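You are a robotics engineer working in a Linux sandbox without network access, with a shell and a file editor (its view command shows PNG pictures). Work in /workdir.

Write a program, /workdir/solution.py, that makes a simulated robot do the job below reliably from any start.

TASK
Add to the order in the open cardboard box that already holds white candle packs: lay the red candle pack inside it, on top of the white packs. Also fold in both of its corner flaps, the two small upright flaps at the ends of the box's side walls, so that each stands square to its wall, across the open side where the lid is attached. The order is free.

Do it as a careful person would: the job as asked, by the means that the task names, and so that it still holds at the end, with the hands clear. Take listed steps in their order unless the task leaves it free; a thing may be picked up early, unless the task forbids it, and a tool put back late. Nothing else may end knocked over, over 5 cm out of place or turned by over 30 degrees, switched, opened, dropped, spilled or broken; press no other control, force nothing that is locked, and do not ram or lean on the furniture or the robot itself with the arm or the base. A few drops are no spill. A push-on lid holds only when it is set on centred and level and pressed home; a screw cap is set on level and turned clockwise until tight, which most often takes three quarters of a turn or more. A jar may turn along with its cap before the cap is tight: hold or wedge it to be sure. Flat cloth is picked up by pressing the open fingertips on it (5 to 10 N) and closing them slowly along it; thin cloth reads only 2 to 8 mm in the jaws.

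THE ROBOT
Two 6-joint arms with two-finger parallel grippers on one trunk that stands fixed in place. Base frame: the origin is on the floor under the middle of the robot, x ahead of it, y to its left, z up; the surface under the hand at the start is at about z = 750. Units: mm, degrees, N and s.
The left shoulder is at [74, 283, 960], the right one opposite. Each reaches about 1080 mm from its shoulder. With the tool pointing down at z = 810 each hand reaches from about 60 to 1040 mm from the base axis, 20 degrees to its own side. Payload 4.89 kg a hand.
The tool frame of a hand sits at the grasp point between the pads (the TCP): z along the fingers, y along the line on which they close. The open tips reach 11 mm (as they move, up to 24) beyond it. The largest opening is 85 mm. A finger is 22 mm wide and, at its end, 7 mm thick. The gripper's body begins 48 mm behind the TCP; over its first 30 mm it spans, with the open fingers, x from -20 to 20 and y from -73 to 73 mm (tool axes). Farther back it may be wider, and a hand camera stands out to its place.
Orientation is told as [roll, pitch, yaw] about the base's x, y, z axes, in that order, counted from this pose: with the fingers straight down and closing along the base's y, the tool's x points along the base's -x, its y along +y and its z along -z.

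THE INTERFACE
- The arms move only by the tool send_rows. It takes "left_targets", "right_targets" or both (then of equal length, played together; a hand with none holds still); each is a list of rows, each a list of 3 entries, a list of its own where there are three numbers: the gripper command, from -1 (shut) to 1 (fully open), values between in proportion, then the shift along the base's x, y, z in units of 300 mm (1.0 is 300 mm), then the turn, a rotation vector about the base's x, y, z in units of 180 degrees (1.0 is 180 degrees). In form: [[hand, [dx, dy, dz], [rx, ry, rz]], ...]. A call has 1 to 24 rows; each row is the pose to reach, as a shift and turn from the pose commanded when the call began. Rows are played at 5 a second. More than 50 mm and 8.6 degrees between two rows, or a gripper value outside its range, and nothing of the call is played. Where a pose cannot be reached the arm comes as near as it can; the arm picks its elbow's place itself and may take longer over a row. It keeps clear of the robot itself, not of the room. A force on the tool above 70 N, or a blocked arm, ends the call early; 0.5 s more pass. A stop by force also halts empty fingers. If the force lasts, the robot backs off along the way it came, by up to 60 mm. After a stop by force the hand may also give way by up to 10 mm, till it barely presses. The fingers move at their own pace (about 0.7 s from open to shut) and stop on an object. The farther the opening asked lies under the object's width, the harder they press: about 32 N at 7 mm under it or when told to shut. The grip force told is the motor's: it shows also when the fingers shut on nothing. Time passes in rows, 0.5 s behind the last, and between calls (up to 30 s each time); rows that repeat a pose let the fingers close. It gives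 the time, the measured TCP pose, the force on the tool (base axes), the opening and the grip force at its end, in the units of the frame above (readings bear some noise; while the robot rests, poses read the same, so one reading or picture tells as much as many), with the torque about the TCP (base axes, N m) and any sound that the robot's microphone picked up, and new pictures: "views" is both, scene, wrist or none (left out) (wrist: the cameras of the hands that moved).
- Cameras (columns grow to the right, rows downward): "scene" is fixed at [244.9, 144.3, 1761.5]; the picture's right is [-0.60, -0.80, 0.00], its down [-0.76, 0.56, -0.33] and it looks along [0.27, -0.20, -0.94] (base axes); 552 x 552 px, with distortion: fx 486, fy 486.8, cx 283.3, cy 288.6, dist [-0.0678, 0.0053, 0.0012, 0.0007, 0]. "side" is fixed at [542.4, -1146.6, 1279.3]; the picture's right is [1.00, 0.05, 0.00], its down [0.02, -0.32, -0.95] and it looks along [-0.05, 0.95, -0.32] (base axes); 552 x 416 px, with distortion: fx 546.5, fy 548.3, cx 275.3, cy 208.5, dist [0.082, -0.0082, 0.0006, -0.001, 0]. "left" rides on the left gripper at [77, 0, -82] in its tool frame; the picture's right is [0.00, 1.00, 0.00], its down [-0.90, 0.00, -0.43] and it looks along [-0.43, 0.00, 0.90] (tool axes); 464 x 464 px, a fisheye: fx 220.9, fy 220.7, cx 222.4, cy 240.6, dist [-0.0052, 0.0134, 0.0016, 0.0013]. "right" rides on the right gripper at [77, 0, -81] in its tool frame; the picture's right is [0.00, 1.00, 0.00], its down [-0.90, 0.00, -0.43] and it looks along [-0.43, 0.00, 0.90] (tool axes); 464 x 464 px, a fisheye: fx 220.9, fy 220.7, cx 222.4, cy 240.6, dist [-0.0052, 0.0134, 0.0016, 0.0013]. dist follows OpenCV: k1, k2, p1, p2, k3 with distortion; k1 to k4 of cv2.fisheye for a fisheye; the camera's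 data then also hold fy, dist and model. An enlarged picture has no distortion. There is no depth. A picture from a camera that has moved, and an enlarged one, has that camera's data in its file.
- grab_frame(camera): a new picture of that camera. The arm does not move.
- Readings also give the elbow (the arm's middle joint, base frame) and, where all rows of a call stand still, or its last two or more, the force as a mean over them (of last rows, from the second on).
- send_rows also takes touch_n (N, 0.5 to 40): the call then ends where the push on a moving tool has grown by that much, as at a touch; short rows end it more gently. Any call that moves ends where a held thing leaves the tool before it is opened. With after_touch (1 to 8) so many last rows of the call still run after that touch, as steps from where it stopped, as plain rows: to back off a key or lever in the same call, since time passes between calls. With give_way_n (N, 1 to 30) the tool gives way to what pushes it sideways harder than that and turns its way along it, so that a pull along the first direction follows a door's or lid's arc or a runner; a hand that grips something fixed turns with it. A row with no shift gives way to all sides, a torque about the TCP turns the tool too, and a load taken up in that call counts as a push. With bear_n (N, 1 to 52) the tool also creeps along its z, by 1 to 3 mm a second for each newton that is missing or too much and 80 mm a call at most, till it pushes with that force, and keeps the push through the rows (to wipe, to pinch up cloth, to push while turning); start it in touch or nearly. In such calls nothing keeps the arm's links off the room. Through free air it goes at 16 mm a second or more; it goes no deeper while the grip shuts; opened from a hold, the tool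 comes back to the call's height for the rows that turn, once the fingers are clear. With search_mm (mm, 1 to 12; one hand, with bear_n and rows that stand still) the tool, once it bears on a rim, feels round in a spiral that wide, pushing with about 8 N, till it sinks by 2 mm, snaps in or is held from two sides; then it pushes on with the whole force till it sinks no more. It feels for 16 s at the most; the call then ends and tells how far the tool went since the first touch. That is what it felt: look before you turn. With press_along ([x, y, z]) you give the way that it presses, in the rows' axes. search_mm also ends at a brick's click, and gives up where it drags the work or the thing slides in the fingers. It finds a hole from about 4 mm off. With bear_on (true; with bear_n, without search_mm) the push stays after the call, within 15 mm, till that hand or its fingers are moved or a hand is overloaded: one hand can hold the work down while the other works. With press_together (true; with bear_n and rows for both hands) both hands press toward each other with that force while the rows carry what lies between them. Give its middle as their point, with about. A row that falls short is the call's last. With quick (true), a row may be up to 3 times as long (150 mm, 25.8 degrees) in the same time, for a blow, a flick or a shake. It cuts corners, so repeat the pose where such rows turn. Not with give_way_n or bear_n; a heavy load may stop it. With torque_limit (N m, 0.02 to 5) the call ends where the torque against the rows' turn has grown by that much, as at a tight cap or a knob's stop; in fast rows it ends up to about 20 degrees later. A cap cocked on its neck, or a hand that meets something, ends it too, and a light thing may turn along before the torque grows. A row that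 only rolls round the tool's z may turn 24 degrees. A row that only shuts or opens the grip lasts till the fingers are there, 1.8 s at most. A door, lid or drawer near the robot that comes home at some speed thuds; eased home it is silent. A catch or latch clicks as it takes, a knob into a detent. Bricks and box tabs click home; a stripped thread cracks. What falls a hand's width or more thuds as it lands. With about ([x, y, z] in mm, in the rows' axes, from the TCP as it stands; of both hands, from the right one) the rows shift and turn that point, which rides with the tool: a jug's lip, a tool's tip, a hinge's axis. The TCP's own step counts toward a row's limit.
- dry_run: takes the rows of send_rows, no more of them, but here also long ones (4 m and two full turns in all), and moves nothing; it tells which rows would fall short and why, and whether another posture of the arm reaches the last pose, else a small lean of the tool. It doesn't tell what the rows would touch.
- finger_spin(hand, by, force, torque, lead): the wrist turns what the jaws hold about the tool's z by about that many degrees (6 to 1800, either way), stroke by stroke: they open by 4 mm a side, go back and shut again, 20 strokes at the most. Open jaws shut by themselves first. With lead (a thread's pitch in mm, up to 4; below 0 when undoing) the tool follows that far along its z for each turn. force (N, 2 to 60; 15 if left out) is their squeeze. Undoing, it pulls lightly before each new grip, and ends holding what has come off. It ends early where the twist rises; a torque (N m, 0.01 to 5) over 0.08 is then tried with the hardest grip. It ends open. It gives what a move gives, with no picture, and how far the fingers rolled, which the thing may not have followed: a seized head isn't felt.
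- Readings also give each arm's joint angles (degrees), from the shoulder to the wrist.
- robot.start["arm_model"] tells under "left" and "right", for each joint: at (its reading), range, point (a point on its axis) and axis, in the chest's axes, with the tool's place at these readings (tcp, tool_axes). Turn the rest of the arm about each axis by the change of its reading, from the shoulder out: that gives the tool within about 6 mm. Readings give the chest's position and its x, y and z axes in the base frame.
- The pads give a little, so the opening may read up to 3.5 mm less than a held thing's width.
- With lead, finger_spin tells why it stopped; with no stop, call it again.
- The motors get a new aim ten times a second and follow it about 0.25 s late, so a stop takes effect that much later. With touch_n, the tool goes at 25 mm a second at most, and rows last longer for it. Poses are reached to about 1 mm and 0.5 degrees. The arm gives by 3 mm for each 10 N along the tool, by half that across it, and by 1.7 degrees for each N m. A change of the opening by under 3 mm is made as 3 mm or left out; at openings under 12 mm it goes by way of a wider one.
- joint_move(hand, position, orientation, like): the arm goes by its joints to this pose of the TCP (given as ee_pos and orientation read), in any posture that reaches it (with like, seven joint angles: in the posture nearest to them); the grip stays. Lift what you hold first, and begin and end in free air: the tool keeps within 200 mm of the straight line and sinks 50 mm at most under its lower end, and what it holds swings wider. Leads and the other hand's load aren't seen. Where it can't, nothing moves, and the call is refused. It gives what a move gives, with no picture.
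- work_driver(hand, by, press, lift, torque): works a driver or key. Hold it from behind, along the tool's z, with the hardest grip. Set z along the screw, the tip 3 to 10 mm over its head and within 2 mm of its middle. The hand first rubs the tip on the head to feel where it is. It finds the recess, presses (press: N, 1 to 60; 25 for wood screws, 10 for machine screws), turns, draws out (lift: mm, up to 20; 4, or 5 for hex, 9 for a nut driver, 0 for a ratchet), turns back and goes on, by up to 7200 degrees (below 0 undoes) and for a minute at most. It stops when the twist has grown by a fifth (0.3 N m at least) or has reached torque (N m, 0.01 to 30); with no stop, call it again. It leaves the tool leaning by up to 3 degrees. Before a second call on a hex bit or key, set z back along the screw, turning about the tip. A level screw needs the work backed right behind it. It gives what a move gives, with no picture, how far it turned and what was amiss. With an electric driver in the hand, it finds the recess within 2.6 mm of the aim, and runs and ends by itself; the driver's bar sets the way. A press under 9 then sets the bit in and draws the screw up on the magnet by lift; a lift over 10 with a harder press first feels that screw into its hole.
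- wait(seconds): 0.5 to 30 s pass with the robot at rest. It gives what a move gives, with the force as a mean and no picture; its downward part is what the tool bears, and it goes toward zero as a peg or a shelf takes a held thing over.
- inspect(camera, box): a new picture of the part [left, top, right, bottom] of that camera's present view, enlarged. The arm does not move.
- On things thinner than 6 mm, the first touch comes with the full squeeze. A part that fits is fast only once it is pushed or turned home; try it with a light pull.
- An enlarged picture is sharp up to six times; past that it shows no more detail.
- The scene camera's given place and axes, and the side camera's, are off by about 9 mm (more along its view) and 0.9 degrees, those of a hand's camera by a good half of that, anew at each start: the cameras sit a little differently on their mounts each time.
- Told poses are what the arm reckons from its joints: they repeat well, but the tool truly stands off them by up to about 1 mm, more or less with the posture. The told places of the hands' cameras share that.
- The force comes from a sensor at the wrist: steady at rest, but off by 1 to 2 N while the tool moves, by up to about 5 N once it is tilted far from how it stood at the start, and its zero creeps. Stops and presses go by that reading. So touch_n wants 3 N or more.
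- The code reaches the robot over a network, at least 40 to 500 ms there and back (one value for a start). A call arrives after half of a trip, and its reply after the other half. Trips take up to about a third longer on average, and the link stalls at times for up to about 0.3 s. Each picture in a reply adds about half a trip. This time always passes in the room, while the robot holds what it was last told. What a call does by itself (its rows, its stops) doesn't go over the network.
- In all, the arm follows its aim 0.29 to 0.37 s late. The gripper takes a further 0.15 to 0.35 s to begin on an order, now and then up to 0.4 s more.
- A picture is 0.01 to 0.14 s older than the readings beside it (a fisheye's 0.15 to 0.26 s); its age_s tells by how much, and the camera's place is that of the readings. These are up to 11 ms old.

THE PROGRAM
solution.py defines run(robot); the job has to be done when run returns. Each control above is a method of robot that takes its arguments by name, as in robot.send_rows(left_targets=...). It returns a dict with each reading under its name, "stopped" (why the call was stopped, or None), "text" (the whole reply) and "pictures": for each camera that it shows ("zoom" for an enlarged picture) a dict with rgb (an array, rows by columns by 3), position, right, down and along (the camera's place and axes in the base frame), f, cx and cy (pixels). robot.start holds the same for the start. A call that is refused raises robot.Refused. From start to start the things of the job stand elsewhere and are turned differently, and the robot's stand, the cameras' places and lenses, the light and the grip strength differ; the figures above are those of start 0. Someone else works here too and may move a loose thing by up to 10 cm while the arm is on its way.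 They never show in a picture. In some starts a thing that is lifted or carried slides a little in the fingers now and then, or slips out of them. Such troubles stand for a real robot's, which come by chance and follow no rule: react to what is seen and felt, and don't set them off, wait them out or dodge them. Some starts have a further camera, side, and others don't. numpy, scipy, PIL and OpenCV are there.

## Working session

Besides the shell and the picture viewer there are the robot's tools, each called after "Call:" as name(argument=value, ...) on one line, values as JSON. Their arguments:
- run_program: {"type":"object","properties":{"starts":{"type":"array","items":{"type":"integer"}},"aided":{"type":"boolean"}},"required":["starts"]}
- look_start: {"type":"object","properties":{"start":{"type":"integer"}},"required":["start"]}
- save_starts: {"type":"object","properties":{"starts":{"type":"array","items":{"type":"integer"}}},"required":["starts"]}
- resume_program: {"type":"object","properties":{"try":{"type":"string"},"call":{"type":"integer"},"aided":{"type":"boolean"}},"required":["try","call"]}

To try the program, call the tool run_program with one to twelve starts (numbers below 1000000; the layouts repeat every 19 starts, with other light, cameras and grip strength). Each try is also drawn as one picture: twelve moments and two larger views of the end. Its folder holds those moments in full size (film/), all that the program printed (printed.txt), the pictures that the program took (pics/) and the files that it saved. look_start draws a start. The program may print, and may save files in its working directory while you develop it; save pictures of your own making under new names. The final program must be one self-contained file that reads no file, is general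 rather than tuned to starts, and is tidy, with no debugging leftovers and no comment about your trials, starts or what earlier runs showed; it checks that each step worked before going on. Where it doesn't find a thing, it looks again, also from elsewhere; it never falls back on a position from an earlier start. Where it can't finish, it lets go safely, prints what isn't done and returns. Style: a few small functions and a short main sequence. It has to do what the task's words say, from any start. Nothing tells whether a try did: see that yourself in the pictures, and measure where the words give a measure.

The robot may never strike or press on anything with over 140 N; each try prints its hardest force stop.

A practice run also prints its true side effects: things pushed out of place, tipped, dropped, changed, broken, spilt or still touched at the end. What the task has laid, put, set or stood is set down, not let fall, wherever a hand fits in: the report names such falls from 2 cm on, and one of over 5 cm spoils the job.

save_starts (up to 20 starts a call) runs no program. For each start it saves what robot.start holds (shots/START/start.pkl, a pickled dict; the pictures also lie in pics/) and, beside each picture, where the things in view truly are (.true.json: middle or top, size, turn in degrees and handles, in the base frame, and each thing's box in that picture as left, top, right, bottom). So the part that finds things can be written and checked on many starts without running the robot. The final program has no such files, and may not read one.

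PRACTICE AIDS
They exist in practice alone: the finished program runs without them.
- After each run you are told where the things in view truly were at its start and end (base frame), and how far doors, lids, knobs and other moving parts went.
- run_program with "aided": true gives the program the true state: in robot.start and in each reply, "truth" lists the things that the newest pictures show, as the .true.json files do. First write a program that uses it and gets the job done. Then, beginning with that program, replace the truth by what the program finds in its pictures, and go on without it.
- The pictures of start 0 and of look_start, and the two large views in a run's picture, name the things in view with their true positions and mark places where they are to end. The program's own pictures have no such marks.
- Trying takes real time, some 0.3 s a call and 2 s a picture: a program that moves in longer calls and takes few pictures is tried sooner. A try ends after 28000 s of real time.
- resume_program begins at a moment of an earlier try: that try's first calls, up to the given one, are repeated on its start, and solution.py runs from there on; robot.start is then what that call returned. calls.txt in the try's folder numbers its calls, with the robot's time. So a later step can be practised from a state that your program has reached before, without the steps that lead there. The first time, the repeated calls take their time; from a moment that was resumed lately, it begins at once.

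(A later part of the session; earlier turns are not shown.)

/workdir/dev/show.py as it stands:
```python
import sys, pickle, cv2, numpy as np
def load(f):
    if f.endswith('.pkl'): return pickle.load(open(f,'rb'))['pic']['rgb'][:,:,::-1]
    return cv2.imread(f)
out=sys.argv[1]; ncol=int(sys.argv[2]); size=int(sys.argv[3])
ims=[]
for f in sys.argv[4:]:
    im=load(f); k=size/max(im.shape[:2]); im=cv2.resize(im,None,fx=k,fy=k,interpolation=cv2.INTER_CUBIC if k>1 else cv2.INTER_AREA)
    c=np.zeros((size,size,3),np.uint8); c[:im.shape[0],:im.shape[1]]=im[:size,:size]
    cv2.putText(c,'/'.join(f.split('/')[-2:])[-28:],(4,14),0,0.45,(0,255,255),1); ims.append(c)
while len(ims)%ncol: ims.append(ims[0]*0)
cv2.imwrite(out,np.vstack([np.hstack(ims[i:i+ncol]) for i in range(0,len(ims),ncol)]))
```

Call:
run_program(starts=[204,205,206,207], aided=true)

```text
start 204: the program ran to its end; ended at 267 s after 266 calls; force stops 0; side effects: candle pack was let fall 5 cm into its place; picture: runs/013_start204/film.png
truly, at the start (base frame, mm): candle pack middle [364.0, -131.0, 758.0], turned -49.0 degrees; inside of the open box top [719.0, 67.0, 752.0], turned 0.0 degrees; open box right corner flap middle [798.0, 172.0, 786.0], turned to 42.0 degrees (shut 90.0, open 0.0); open box left corner flap middle [634.0, 176.0, 786.0], turned to 30.0 degrees (shut 90.0, open 0.0); open box tuck flap middle [719.0, 411.0, 759.0], turned to 14.0 degrees (shut 90.0, open 0.0); open box lid middle [719.0, 299.0, 751.0], turned to -0.0 degrees (shut 90.0, open 0.0); open box left side flap middle [587.0, 296.0, 755.0], turned to 7.0 degrees (shut 90.0, open 0.0); open box right side flap middle [850.0, 296.0, 758.0], turned to 13.0 degrees (shut 90.0,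 open 0.0); candle pack middle [450.0, 0.0, 758.0], turned -90.0 degrees; open box back wall middle [719.0, 184.0, 751.0], turned to 0.0 degrees (shut 90.0, open 0.0); candle pack middle [663.0, 29.0, 760.0], turned 2.0 degrees; open cardboard box middle [719.0, 64.0, 785.0], turned 0.0 degrees; candle pack middle [666.0, 110.0, 760.0], turned 0.0 degrees; top blank left front corner flap middle [684.0, -255.0, 757.0], turned to 0.0 degrees (shut 90.0, open 0.0); third blank left front corner flap middle [680.0, -256.0, 755.0], turned to 0.0 degrees (shut 90.0, open 0.0); candle pack middle [761.0, 29.0, 760.0], turned 0.0 degrees
truly, at the end (base frame, mm): candle pack middle [721.0, 77.0, 777.0], turned -95.0 degrees; inside of the open box top [719.0, 68.0, 752.0], turned 0.0 degrees; open box right corner flap middle [798.0, 173.0, 786.0], turned to 42.0 degrees (shut 90.0, open 0.0); open box left corner flap middle [634.0, 177.0, 786.0], turned to 30.0 degrees (shut 90.0, open 0.0); open box tuck flap middle [720.0, 412.0, 759.0], turned to 14.4 degrees (shut 90.0, open 0.0); open box lid middle [719.0, 301.0, 751.0], turned to -0.0 degrees (shut 90.0, open 0.0); open box left side flap middle [588.0, 298.0, 755.0], turned to 6.7 degrees (shut 90.0, open 0.0); open box right side flap middle [851.0, 297.0, 758.0], turned to 12.7 degrees (shut 90.0, open 0.0); open box back wall middle [719.0, 185.0, 751.0], turned to 0.0 degrees (shut 90.0, open 0.0); candle pack middle [666.0, 110.0, 760.0], turned 0.0 degrees; candle pack middle [770.0, 108.0, 760.0], turned 0.0 degrees; third blank locking flap middle [605.0, -395.0, 755.0], turned to -0.0 degrees (shut 90.0, open 0.0); top blank locking flap middle [607.0, -393.0, 757.0], turned to -0.0 degrees (shut 90.0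, open 0.0); bottom blank locking flap middle [601.0, -395.0, 751.0], turned to -0.0 degrees (shut 90.0, open 0.0); second blank locking flap middle [603.0, -391.0, 753.0], turned to -0.0 degrees (shut 90.0, open 0.0); tealight middle [1037.0, 400.0, 757.0], turned -10.0 degrees
truly, parts that move: open box right corner flap turns from 90 (shut) to 0 (open) degrees: 42 at the start, 42 to 42 on the way, 42 at the end; open box left corner flap turns from 90 (shut) to 0 (open) degrees: 30 at the start, 30 to 30 on the way, 30 at the end; open box tuck flap turns from 90 (shut) to 0 (open) degrees: 14 at the start, 14 to 14.4 on the way, 14.4 at the end; open box lid turns from 90 (shut) to 0 (open) degrees: -0 at the start, -0 to -0 on the way, -0 at the end; open box left side flap turns from 90 (shut) to 0 (open) degrees: 7 at the start, 6.7 to 7 on the way, 6.7 at the end; open box right side flap turns from 90 (shut) to 0 (open) degrees: 13 at the start, 12.7 to 13 on the way, 12.7 at the end; open box back wall turns from 90 (shut) to 0 (open) degrees: 0 at the start, 0 to 0 on the way, 0 at the end; top blank left front corner flap turns from 90 (shut) to 0 (open) degrees: 0 at the start, 0 to 0 on the way, 0 at the end

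start 205: the program ran to its end; ended at 210 s after 202 calls; force stops 0; side effects: red pack was dropped, not set down; candle pack was let fall 9 cm into its place; picture: runs/013_start205/film.png
truly, at the start (base frame, mm): candle pack middle [634.0, -89.0, 758.0], turned 125.0 degrees; inside of the open box top [823.0, 156.0, 752.0], turned -3.0 degrees; open box right corner flap middle [907.0, 257.0, 786.0], turned to 42.0 degrees (shut 90.0, open 0.0); open box left corner flap middle [743.0, 269.0, 786.0], turned to 30.0 degrees (shut 90.0, open 0.0); candle pack middle [500.0, 50.0, 758.0], turned -90.0 degrees; open box left side flap middle [702.0, 391.0, 755.0], turned to 7.0 degrees (shut 90.0, open 0.0); top blank left front corner flap middle [734.0, -205.0, 757.0], turned to 0.0 degrees (shut 90.0, open 0.0); third blank left front corner flap middle [730.0, -206.0, 755.0], turned to 0.0 degrees (shut 90.0, open 0.0); second blank left front corner flap middle [730.0, -203.0, 753.0], turned to 0.0 degrees (shut 90.0, open 0.0); bottom blank left front corner flap middle [726.0, -206.0, 751.0], turned to 0.0 degrees (shut 90.0, open 0.0); open box tuck flap middle [839.0, 500.0, 759.0], turned to 14.0 degrees (shut 90.0, open 0.0); candle pack middle [765.0, 121.0, 760.0], turned -1.0 degrees; open box lid middle [834.0, 388.0, 751.0], turned to -0.0 degrees (shut 90.0, open 0.0); open cardboard box middle [823.0, 153.0, 785.0], turned -3.0 degrees; top blank locking flap middle [657.0, -343.0, 757.0], turned to -0.0 degrees (shut 90.0, open 0.0); second blank locking flap middle [653.0, -341.0, 753.0], turned to -0.0 degrees (shut 90.0, open 0.0)
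truly, at the end (base frame, mm): candle pack middle [828.0, 16.0, 758.0], turned 88.0 degrees; inside of the open box top [823.0, 156.0, 752.0], turned -3.0 degrees; open box right corner flap middle [907.0, 257.0, 786.0], turned to 42.0 degrees (shut 90.0, open 0.0); open box left corner flap middle [743.0, 269.0, 786.0], turned to 30.0 degrees (shut 90.0, open 0.0); open box left side flap middle [702.0, 391.0, 755.0], turned to 6.7 degrees (shut 90.0, open 0.0); open box tuck flap middle [839.0, 500.0, 759.0], turned to 14.3 degrees (shut 90.0, open 0.0); open box lid middle [834.0, 388.0, 751.0], turned to -0.0 degrees (shut 90.0, open 0.0)
truly, parts that move: open box right corner flap turns from 90 (shut) to 0 (open) degrees: 42 at the start, 42 to 42 on the way, 42 at the end; open box left corner flap turns from 90 (shut) to 0 (open) degrees: 30 at the start, 30 to 30 on the way, 30 at the end; open box left side flap turns from 90 (shut) to 0 (open) degrees: 7 at the start, 6.7 to 7 on the way, 6.7 at the end; top blank left front corner flap turns from 90 (shut) to 0 (open) degrees: 0 at the start, 0 to 0 on the way, 0 at the end; third blank left front corner flap turns from 90 (shut) to 0 (open) degrees: 0 at the start, 0 to 0 on the way, 0 at the end; second blank left front corner flap turns from 90 (shut) to 0 (open) degrees: 0 at the start, 0 to 0 on the way, 0 at the end; bottom blank left front corner flap turns from 90 (shut) to 0 (open) degrees: 0 at the start, 0 to 0 on the way, 0 at the end; open box tuck flap turns from 90 (shut) to 0 (open) degrees: 14 at the start, 14 to 14.3 on the way, 14.3 at the end
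Not done: the red candle pack is not laid on the white packs

start 206: the program ran to its end; ended at 180 s after 176 calls; force stops 0; side effects: red pack was dropped, not set down; candle pack was let fall 8 cm into its place; picture: runs/013_start206/film.png
truly, at the start (base frame, mm): candle pack middle [458.0, -260.0, 758.0], turned -148.0 degrees; inside of the open box top [819.0, 67.0, 752.0], turned 0.0 degrees; open box right corner flap middle [898.0, 172.0, 786.0], turned to 42.0 degrees (shut 90.0, open 0.0); open box left corner flap middle [734.0, 176.0, 786.0], turned to 30.0 degrees (shut 90.0, open 0.0); open box left side flap middle [687.0, 296.0, 755.0], turned to 7.0 degrees (shut 90.0, open 0.0); candle pack middle [550.0, 0.0, 758.0], turned -90.0 degrees; open box tuck flap middle [819.0, 411.0, 759.0], turned to 14.0 degrees (shut 90.0, open 0.0); third blank left front corner flap middle [780.0, -256.0, 755.0], turned to 0.0 degrees (shut 90.0, open 0.0); top blank left front corner flap middle [784.0, -255.0, 757.0], turned to 0.0 degrees (shut 90.0, open 0.0); bottom blank left front corner flap middle [776.0, -256.0, 751.0], turned to 0.0 degrees (shut 90.0, open 0.0); open box lid middle [819.0, 299.0, 751.0], turned to -0.0 degrees (shut 90.0, open 0.0); second blank left front corner flap middle [780.0, -253.0, 753.0], turned to 0.0 degrees (shut 90.0, open 0.0); top blank locking flap middle [707.0, -393.0, 757.0], turned to -0.0 degrees (shut 90.0, open 0.0); second blank locking flap middle [703.0, -391.0, 753.0], turned to -0.0 degrees (shut 90.0, open 0.0); third blank locking flap middle [705.0, -395.0, 755.0], turned to -0.0 degrees (shut 90.0, open 0.0); bottom blank locking flap middle [701.0, -395.0,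 751.0], turned to -0.0 degrees (shut 90.0, open 0.0)
truly, at the end (base frame, mm): candle pack middle [816.0, -124.0, 758.0], turned -89.0 degrees; inside of the open box top [819.0, 67.0, 752.0], turned 0.0 degrees; open box right corner flap middle [898.0, 172.0, 786.0], turned to 42.0 degrees (shut 90.0, open 0.0); open box left corner flap middle [734.0, 176.0, 786.0], turned to 30.0 degrees (shut 90.0, open 0.0); open box left side flap middle [687.0, 296.0, 755.0], turned to 7.0 degrees (shut 90.0, open 0.0); open box tuck flap middle [819.0, 411.0, 759.0], turned to 14.0 degrees (shut 90.0, open 0.0); open box lid middle [819.0, 299.0, 751.0], turned to -0.0 degrees (shut 90.0, open 0.0)
truly, parts that move: open box right corner flap turns from 90 (shut) to 0 (open) degrees: 42 at the start, 42 to 42 on the way, 42 at the end; open box left corner flap turns from 90 (shut) to 0 (open) degrees: 30 at the start, 30 to 30 on the way, 30 at the end; open box left side flap turns from 90 (shut) to 0 (open) degrees: 7 at the start, 7 to 7 on the way, 7 at the end; open box tuck flap turns from 90 (shut) to 0 (open) degrees: 14 at the start, 14 to 14 on the way, 14 at the end; third blank left front corner flap turns from 90 (shut) to 0 (open) degrees: 0 at the start, 0 to 0 on the way, 0 at the end; top blank left front corner flap turns from 90 (shut) to 0 (open) degrees: 0 at the start, -0.1 to 0 on the way, 0 at the end; bottom blank left front corner flap turns from 90 (shut) to 0 (open) degrees: 0 at the start, 0 to 0 on the way, 0 at the end; open box lid turns from 90 (shut) to 0 (open) degrees: -0 at the start, -0 to -0 on the way, -0 at the end

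start 207: the program ran to its end; ended at 269 s after 210 calls; force stops 0; side effects: candle pack was let fall 4 cm into its place; picture: runs/013_start207/film.png
truly, at the start (base frame, mm): candle pack middle [436.0, -313.0, 758.0], turned 32.0 degrees; inside of the open box top [719.0, 67.0, 752.0], turned 0.0 degrees; open box right corner flap middle [798.0, 172.0, 786.0], turned to 42.0 degrees (shut 90.0, open 0.0); open box left corner flap middle [634.0, 176.0, 786.0], turned to 30.0 degrees (shut 90.0, open 0.0); open box tuck flap middle [719.0, 411.0, 759.0], turned to 14.0 degrees (shut 90.0, open 0.0); open box left side flap middle [587.0, 296.0, 755.0], turned to 7.0 degrees (shut 90.0, open 0.0); open box lid middle [719.0, 299.0, 751.0], turned to -0.0 degrees (shut 90.0, open 0.0); top blank left front corner flap middle [684.0, -255.0, 757.0], turned to 0.0 degrees (shut 90.0, open 0.0); third blank left front corner flap middle [680.0, -256.0, 755.0], turned to 0.0 degrees (shut 90.0, open 0.0); second blank left front corner flap middle [680.0, -253.0, 753.0], turned to 0.0 degrees (shut 90.0, open 0.0); bottom blank left front corner flap middle [676.0, -256.0, 751.0], turned to 0.0 degrees (shut 90.0, open 0.0); open box right side flap middle [850.0, 296.0, 758.0], turned to 13.0 degrees (shut 90.0, open 0.0); open box back wall middle [719.0, 184.0, 751.0], turned to 0.0 degrees (shut 90.0, open 0.0); top blank locking flap middle [607.0, -393.0, 757.0], turned to -0.0 degrees (shut 90.0, open 0.0); second blank locking flap middle [603.0, -391.0, 753.0], turned to -0.0 degrees (shut 90.0, open 0.0); top blank rim fold middle [643.0, -393.0, 757.0], turned to -0.0 degrees (shut 90.0, open 0.0)
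truly, at the end (base frame, mm): candle pack middle [685.0, -104.0, 758.0], turned -108.0 degrees; inside of the open box top [719.0, 67.0, 752.0], turned 0.0 degrees; open box right corner flap middle [798.0, 172.0, 786.0], turned to 42.0 degrees (shut 90.0, open 0.0); open box left corner flap middle [634.0, 176.0, 786.0], turned to 30.0 degrees (shut 90.0, open 0.0); open box tuck flap middle [719.0, 411.0, 759.0], turned to 14.2 degrees (shut 90.0, open 0.0); open box left side flap middle [587.0, 297.0, 755.0], turned to 6.8 degrees (shut 90.0, open 0.0); open box lid middle [719.0, 300.0, 751.0], turned to -0.0 degrees (shut 90.0, open 0.0); open box right side flap middle [850.0, 297.0, 758.0], turned to 12.8 degrees (shut 90.0, open 0.0); open box back wall middle [719.0, 184.0, 751.0], turned to 0.0 degrees (shut 90.0, open 0.0); candle pack middle [665.0, 114.0, 760.0], turned 2.0 degrees; third blank locking flap middle [605.0, -395.0, 755.0], turned to -0.0 degrees (shut 90.0, open 0.0); top blank locking flap middle [607.0, -393.0, 757.0], turned to -0.0 degrees (shut 90.0, open 0.0); bottom blank locking flap middle [601.0, -395.0, 751.0], turned to -0.0 degrees (shut 90.0, open 0.0); second blank locking flap middle [603.0, -391.0, 753.0], turned to -0.0 degrees (shut 90.0, open 0.0); candle pack middle [770.0, 108.0, 760.0], turned 0.0 degrees; second blank right front corner flap middle [680.0, -529.0, 753.0], turned to 0.0 degrees (shut 90.0, open 0.0)
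truly, parts that move: open box right corner flap turns from 90 (shut) to 0 (open) degrees: 42 at the start, 42 to 42 on the way, 42 at the end; open box left corner flap turns from 90 (shut) to 0 (open) degrees: 30 at the start, 30 to 30 on the way, 30 at the end; open box tuck flap turns from 90 (shut) to 0 (open) degrees: 14 at the start, 14 to 14.2 on the way, 14.2 at the end; open box left side flap turns from 90 (shut) to 0 (open) degrees: 7 at the start, 6.8 to 7 on the way, 6.8 at the end; open box lid turns from 90 (shut) to 0 (open) degrees: -0 at the start, -0 to -0 on the way, -0 at the end; top blank left front corner flap turns from 90 (shut) to 0 (open) degrees: 0 at the start, 0 to 0 on the way, 0 at the end; third blank left front corner flap turns from 90 (shut) to 0 (open) degrees: 0 at the start, 0 to 0 on the way, 0 at the end; second blank left front corner flap turns from 90 (shut) to 0 (open) degrees: 0 at the start, 0 to 0 on the way, 0 at the end
Not done: the red candle pack was not found
```

```bash
cd /workdir; cp dev/v1.py solution.py; for s in 204 205 206 207; do echo == $s; grep -h "DROP\|RESULT" runs/013_start$s/dbg.txt | paste - - ; done; for s in 205 207; do echo == $s; tac runs/013_start$s/dbg.txt | sed '/DROP/q' | tac | grep -v "^spot" | cut -c1-170 | head -24; done; grep -h still runs/013*/dbg.txt | paste -s; python dev/show.py dev/v.png 7 220 runs/013_start*/drop*.pkl
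```

```text
== 204
DROP 0 -27 [   7. -138.    8.] -91.0 0	RESULT True [-1. -1. 27.] 0
DROP 2 18 [ -0. -83.  78.] -89.0 0	RESULT True [-1.  1. 27.] 0
DROP 5 21 [-14. -40.  48.] -93.0 34	RESULT True [-0.  0. 27.] 0
== 205
DROP 0 -17 [  11. -141.    8.] 88.0 0	RESULT False [  11. -141.    8.] 0
== 206
== 207
DROP 0 -33 [   4. -143.    8.] 89.0 0	RESULT True [-0.  0. 27.] 0
DROP 1 3 [-16. -31.  27.] 91.0 0	RESULT True [ 1.  0. 27.] 0
DROP 2 17 [ -34. -172.    8.] -108.0 180	RESULT False [ -34. -172.    8.] 180
== 205
DROP 0 -17 [  11. -141.    8.] 88.0 0
locate red candle pack [827.9  21.5 752.5 -91.8   0.2  -0.7] 0.49
locate red candle pack [820.8  38.1 784.4 -68.5   8.2  27. ] 0.53
locate red candle pack [ 814.1   20.3  844.7 -100.5  -13.3   -4.9] 0.19
locate red candle pack [828.   18.1 750.2 -92.4   1.   -0.8] 0.91
locate red candle pack [828.5  17.9 749.8 -92.1   0.5  -1. ] 0.74
off [  0.9   0.8 -32.5   0.4   0.1  -0.2] 0 0
stop stopped in row 7 (left hand): the force on the tool changed by [828.4  17.4 771.5 -91.9   0.3   0.2] [828.8  17.8 767.3 -92.1   0.    0. ] 85.1
locate red candle pack [828.1  17.7 749.  -91.9   0.3  -0.9] 1.0
locate red candle pack [828.4  17.8 749.8 -92.2   0.5  -0.8] 0.72
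off [  0.   -0.2 -30.7  -0.3  -0.2   0.2] 0 0
stop stopped in row 7 (left hand): the force on the tool changed by [828.7  17.6 771.  -92.5  -0.2   0.6] [828.6  17.6 767.3 -92.2   0.    0. ] 85.1
locate red candle pack [828.2  17.6 749.5 -91.9   0.4  -0.6] 1.0
locate red candle pack [828.4  17.4 750.1 -91.6   1.8  -0.5] 0.49
locate red candle pack [828.1  17.8 749.4 -91.9   0.2  -0.9] 1.0
locate red candle pack [828.3  17.5 749.8 -91.9   1.7  -0.7] 0.49
locate red candle pack [828.2  18.  749.6 -91.9   0.8  -0.6] 1.0
locate red candle pack [828.4  17.5 749.6 -91.9   0.3  -0.6] 1.0
off [  0.4   0.1 -31.3  -0.4   0.   -0.4] 0 15
stop stopped in row 7 (left hand): the force on the tool changed by [828.9  17.  773.5 -92.1  14.8   0.1] [828.6  17.4 768.6 -91.9  15.    0. ] 85.1
locate red candle pack [828.   17.6 749.5 -92.    0.3  -0.9] 1.0
locate red candle pack [828.6  17.8 749.7 -91.9   0.4  -0.6] 1.0
off [  0.2   0.8 -31.2  -0.2  -0.2  -0.2] 0 15
stop stopped in row 7 (left hand): the force on the tool changed by [828.5  17.2 772.7 -92.   14.9   0.3] [828.8  17.7 768.7 -91.9  15.    0. ] 85.1
== 207
DROP 2 17 [ -34. -172.    8.] -108.0 180
locate red candle pack [ 844.9  -71.   866.8 -150.4   10.2   22.6] 0.3
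stop None [873.6  45.4 944.1 -49.8  -0.4   0.2] [1051.2 -263.7  870.   -90.     0.     0. ] 85.1
locate red candle pack [1052.  -259.6  742.   -86.4   -2.1   -8.8] 0.33
stop None [ 744.5 -152.   955.1  -89.5    0.     0. ] [ 979.7 -194.2  910.  -144.     0.     0. ] 85.1
locate red candle pack [1064.9 -216.3  732.3 -102.9  -10.2  -27.7] 0.44
stop stopped in row 7 (left hand): the arm was blocked; the command [500.8 459.9 929.4 -60.4  -0.5   0.1] [462.5 538.2 910.  -60.    0.    0. ] 85.1
RESULT False [ -34. -172.    8.] 180
still 1.0	still 1.0
```

View /workdir/dev/v.png

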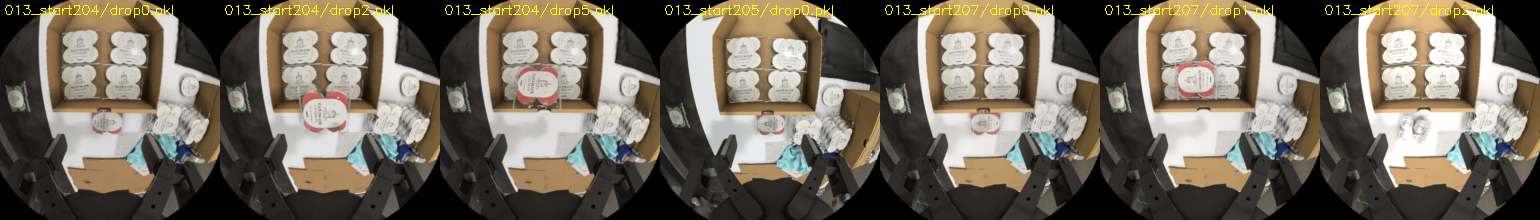

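```bash
cd /workdir; grep -h "^stop\|DROP" runs/013_start204/dbg.txt runs/013_start206/dbg.txt | grep -v "force on the tool" | cut -c1-170; tac runs/013_start207/dbg.txt | sed '/DROP/q' | tac | grep "^spot"; python - <<'E'
import json,numpy as np
seen=set()
for s in range(19):
    T=json.load(open(f'/workdir/shots/{s}/pics/000_scene.true.json'))['things']; box=T[1]
    a=np.radians(box['yaw']); R=np.array([[np.cos(a),-np.sin(a)],[np.sin(a),np.cos(a)]]); c=np.array(box['top'][:2])
    g=[t['centre'][:2] for t in T[1:] if t['name']=='candle pack' and t['centre'][0]<640][0]
    stack=np.array(g)+[424,-48]
    print(s,[round(np.linalg.norm(c+R@w-[60,420])) for w in ([0,-150],[-20,-145])],'stack',((stack-c)@R).round(),'green',((g-c)@R).round(),'red',((T[0]['centre'][:2]-c)@R).round())
E
python dev/show.py dev/v.png 2 600 runs/013_start205/drop0.pkl runs/013_start207/drop2.pkl
```

```text
DROP 0 -27 [   7. -138.    8.] -91.0 0
stop stopped in row 3 (left hand): the held thing left the tool; th [719.6  67.3 860.2 -89.4   0.   -0.6] [720.6  67.8 860.  -89.4  -0.2  -0.4] 69.5
DROP 2 18 [ -0. -83.  78.] -89.0 0
stop stopped in row 6 (left hand): the held thing left the tool; th [ 720.7 -151.2  861.3  -89.9    0.2    0.1] [ 720.3 -197.2  860.   -89.9    0.     0. ] 70.0
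stop stopped in row 4 (left hand): the held thing left the tool; th [725.4 -72.  859.9 -97.4   0.2   0.3] [725.5 -71.9 860.  -97.4   0.3   0.2] 70.0
DROP 5 21 [-14. -40.  48.] -93.0 34
stop stopped in row 3 (left hand): the held thing left the tool; th [721.   68.  859.7 -89.3   0.    0.2] [720.8  67.9 860.  -89.2   0.    0.2] 69.5
stop stopped in row 3 (left hand): the held thing left the tool; th [715.5  74.6 859.3 -94.1   0.1   0.1] [716.   74.5 860.  -94.1   0.1   0.1] 69.5
stop None [ 741.7 -192.4  859.1 -102.    -0.4    0.3] [ 818.6 -190.8  860.   -90.     0.     0. ] 75.3
stop None [ 790.7 -156.   858.9  -93.7   -5.9    0.3] [ 818.6 -134.   860.   -90.     0.     0. ] 75.6
stop None [ 789.3 -155.7  860.4  -93.7   -5.3    0.5] [ 790.3 -156.4  870.   -93.7    0.     0. ] 85.3
stop None [ 802.3 -147.9  859.5  -91.3   -7.6    0.3] [ 818.6 -140.9  860.   -90.     0.     0. ] 75.3
stop None [ 802.3 -147.5  859.8  -91.3   -7.     0.4] [ 802.2 -147.9  870.   -91.3    0.     0. ] 85.3
stop None [ 811.1 -126.5  860.2  -89.7   -5.1    0.4] [ 818.6 -118.8  860.   -90.     0.     0. ] 75.3
stop None [ 810.6 -126.   860.5  -89.7   -4.5    0.6] [ 811.2 -126.4  870.   -89.7    0.     0. ] 85.3
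stop None [ 814.7 -122.4  860.   -89.6   -5.6    0.2] [ 818.6 -126.1  860.   -90.     0.     0. ] 75.3
stop None [ 814.2 -121.7  861.1  -89.6   -5.     0.4] [ 815.  -122.4  870.   -89.6    0.     0. ] 85.3
stop None [ 817.7 -137.2  860.4  -89.6  -10.2    0.2] [ 818.6 -182.1  860.   -90.     0.     0. ] 75.3
stop None [ 817.5 -136.5  859.6  -89.5   -9.8    0. ] [ 818.  -137.6  870.   -89.6    0.     0. ] 85.3
stop None [ 817.5 -123.5  860.   -89.7   -6.7    0.3] [ 818.6 -116.9  860.   -90.     0.     0. ] 75.6
stop None [ 816.6 -122.7  860.8  -89.7   -6.1    0.4] [ 817.4 -123.4  870.   -89.7    0.     0. ] 85.3
stop stopped in row 4 (left hand): the held thing left the tool; th [ 817.1 -118.6  860.1  -88.6  -15.     0.3] [ 817.  -118.6  860.   -88.7  -15.     0.2] 69.7
spot red candle pack 0.1 None
spot red candle pack 0.1 None
spot red candle pack 0.13 [ 849.2  -83.7  864.5 -149.2  -19.7   29.5]
spot open box 0.64 [719.5  50.5 750.    0.    0.    0. ]
spot red candle pack 0.37 [1051.2 -263.7  750.   -90.     0.     0. ]
spot red candle pack 0.36 [1055.6 -254.9  750.   -96.     0.     0. ]
spot red candle pack 0.13 [561.7 335.2 750.  -60.    0.    0. ]
spot red candle pack 0.1 None
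spot red candle pack 0.19 [ 979.7 -194.2  750.  -144.     0.     0. ]
spot red candle pack 0.38 [1060.5 -200.7  750.   -78.     0.     0. ]
spot red candle pack 0.13 [269.3  19.6 750.  -60.    0.    0. ]
spot red candle pack 0.1 None
spot red candle pack 0.13 [271.2 290.7 750.  -60.    0.    0. ]
spot red candle pack 0.1 None
spot red candle pack 0.13 [462.5 538.2 750.  -60.    0.    0. ]
spot red candle pack 0.1 None
0 [869, 850] stack [ 155. -115.] green [-269.  -67.] red [-325. -281.]
1 [827, 808] stack [ 108. -227.] green [-311. -150.] red [-309. -403.]
2 [915, 896] stack [172. -91.] green [-250.  -28.] red [-148. -179.]
3 [869, 850] stack [ 155. -115.] green [-269.  -67.] red [-125. -258.]
4 [855, 837] stack [ 117. -207.] green [-294.  -93.] red [-385. -339.]
5 [911, 891] stack [ 155. -115.] green [-269.  -67.] red [-310. -369.]
6 [869, 850] stack [ 155. -115.] green [-269.  -67.] red [-360. -330.]
7 [796, 777] stack [ 157. -168.] green [-267. -120.] red [-120. -289.]
8 [841, 822] stack [ 155. -115.] green [-269.  -67.] red [-334. -312.]
9 [852, 832] stack [ 125. -192.] green [-299. -151.] red [-209. -374.]
10 [831, 813] stack [ 104. -191.] green [-311.  -92.] red [-197. -238.]
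11 [884, 864] stack [ 155. -115.] green [-269.  -67.] red [-144. -199.]
12 [886, 868] stack [  81. -269.] green [-308.  -92.] red [-442. -152.]
13 [876, 858] stack [ 113. -179.] green [-298.  -65.] red [-115. -172.]
14 [829, 810] stack [ 155. -115.] green [-269.  -67.] red [-355. -198.]
15 [861, 841] stack [ 109. -149.] green [-317. -123.] red [-176. -255.]
16 [911, 891] stack [ 155. -115.] green [-269.  -67.] red [-361. -327.]
17 [829, 810] stack [ 155. -115.] green [-269.  -67.] red [-283. -380.]
18 [873, 853] stack [ 128. -190.] green [-293. -120.] red [-432. -330.]
```

View /workdir/dev/v.png

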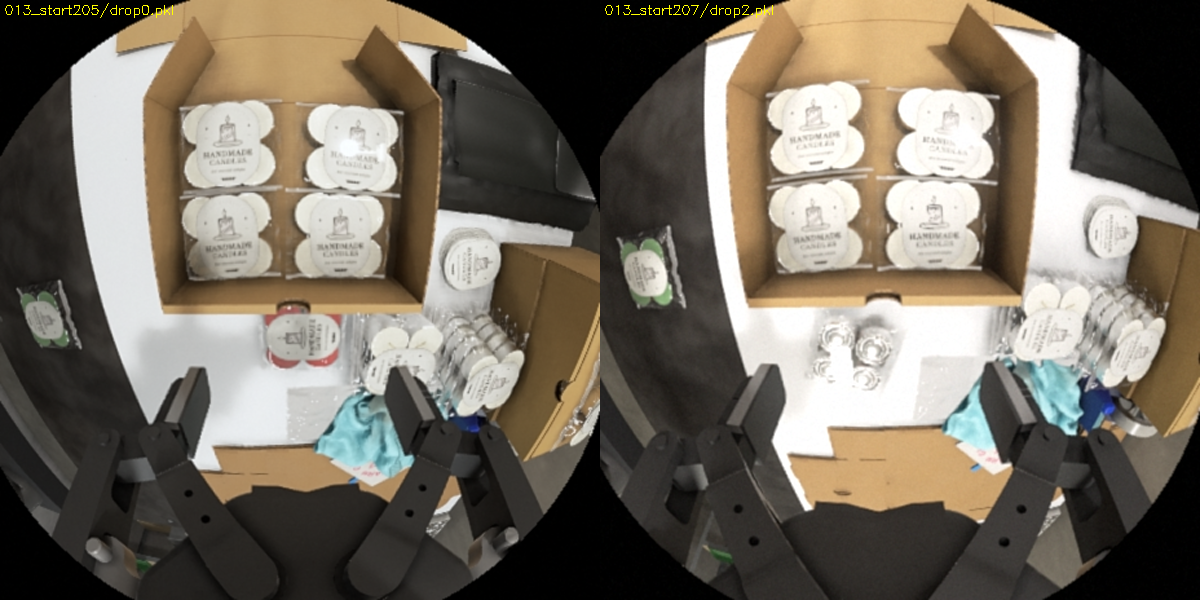

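```bash
cd /workdir; ls runs/013_start207/film; tail -12 runs/013_start207/calls.txt; f=$(ls runs/013_start207/pics/*_left.png | tail -1); python dev/show.py dev/v.png 2 520 $f shots/17/pics/000_side.png 2>/dev/null || python dev/show.py dev/v.png 2 520 $f start0/pics/000_side.png
```

```text
00_0s.png
01_15s.png
02_41s.png
03_60s.png
04_78s.png
05_89s.png
06_117s.png
07_140s.png
08_165s.png
09_197s.png
10_231s.png
11_269s.png
199 252.9 s grab_frame
200 255.4 s send_rows
201 256.7 s wait
202 256.9 s grab_frame
203 259.8 s send_rows
204 261.1 s wait
205 261.3 s grab_frame
206 264.5 s send_rows
207 265.7 s wait
208 265.9 s grab_frame
209 266.4 s grab_frame
210 269.0 s send_rows
```

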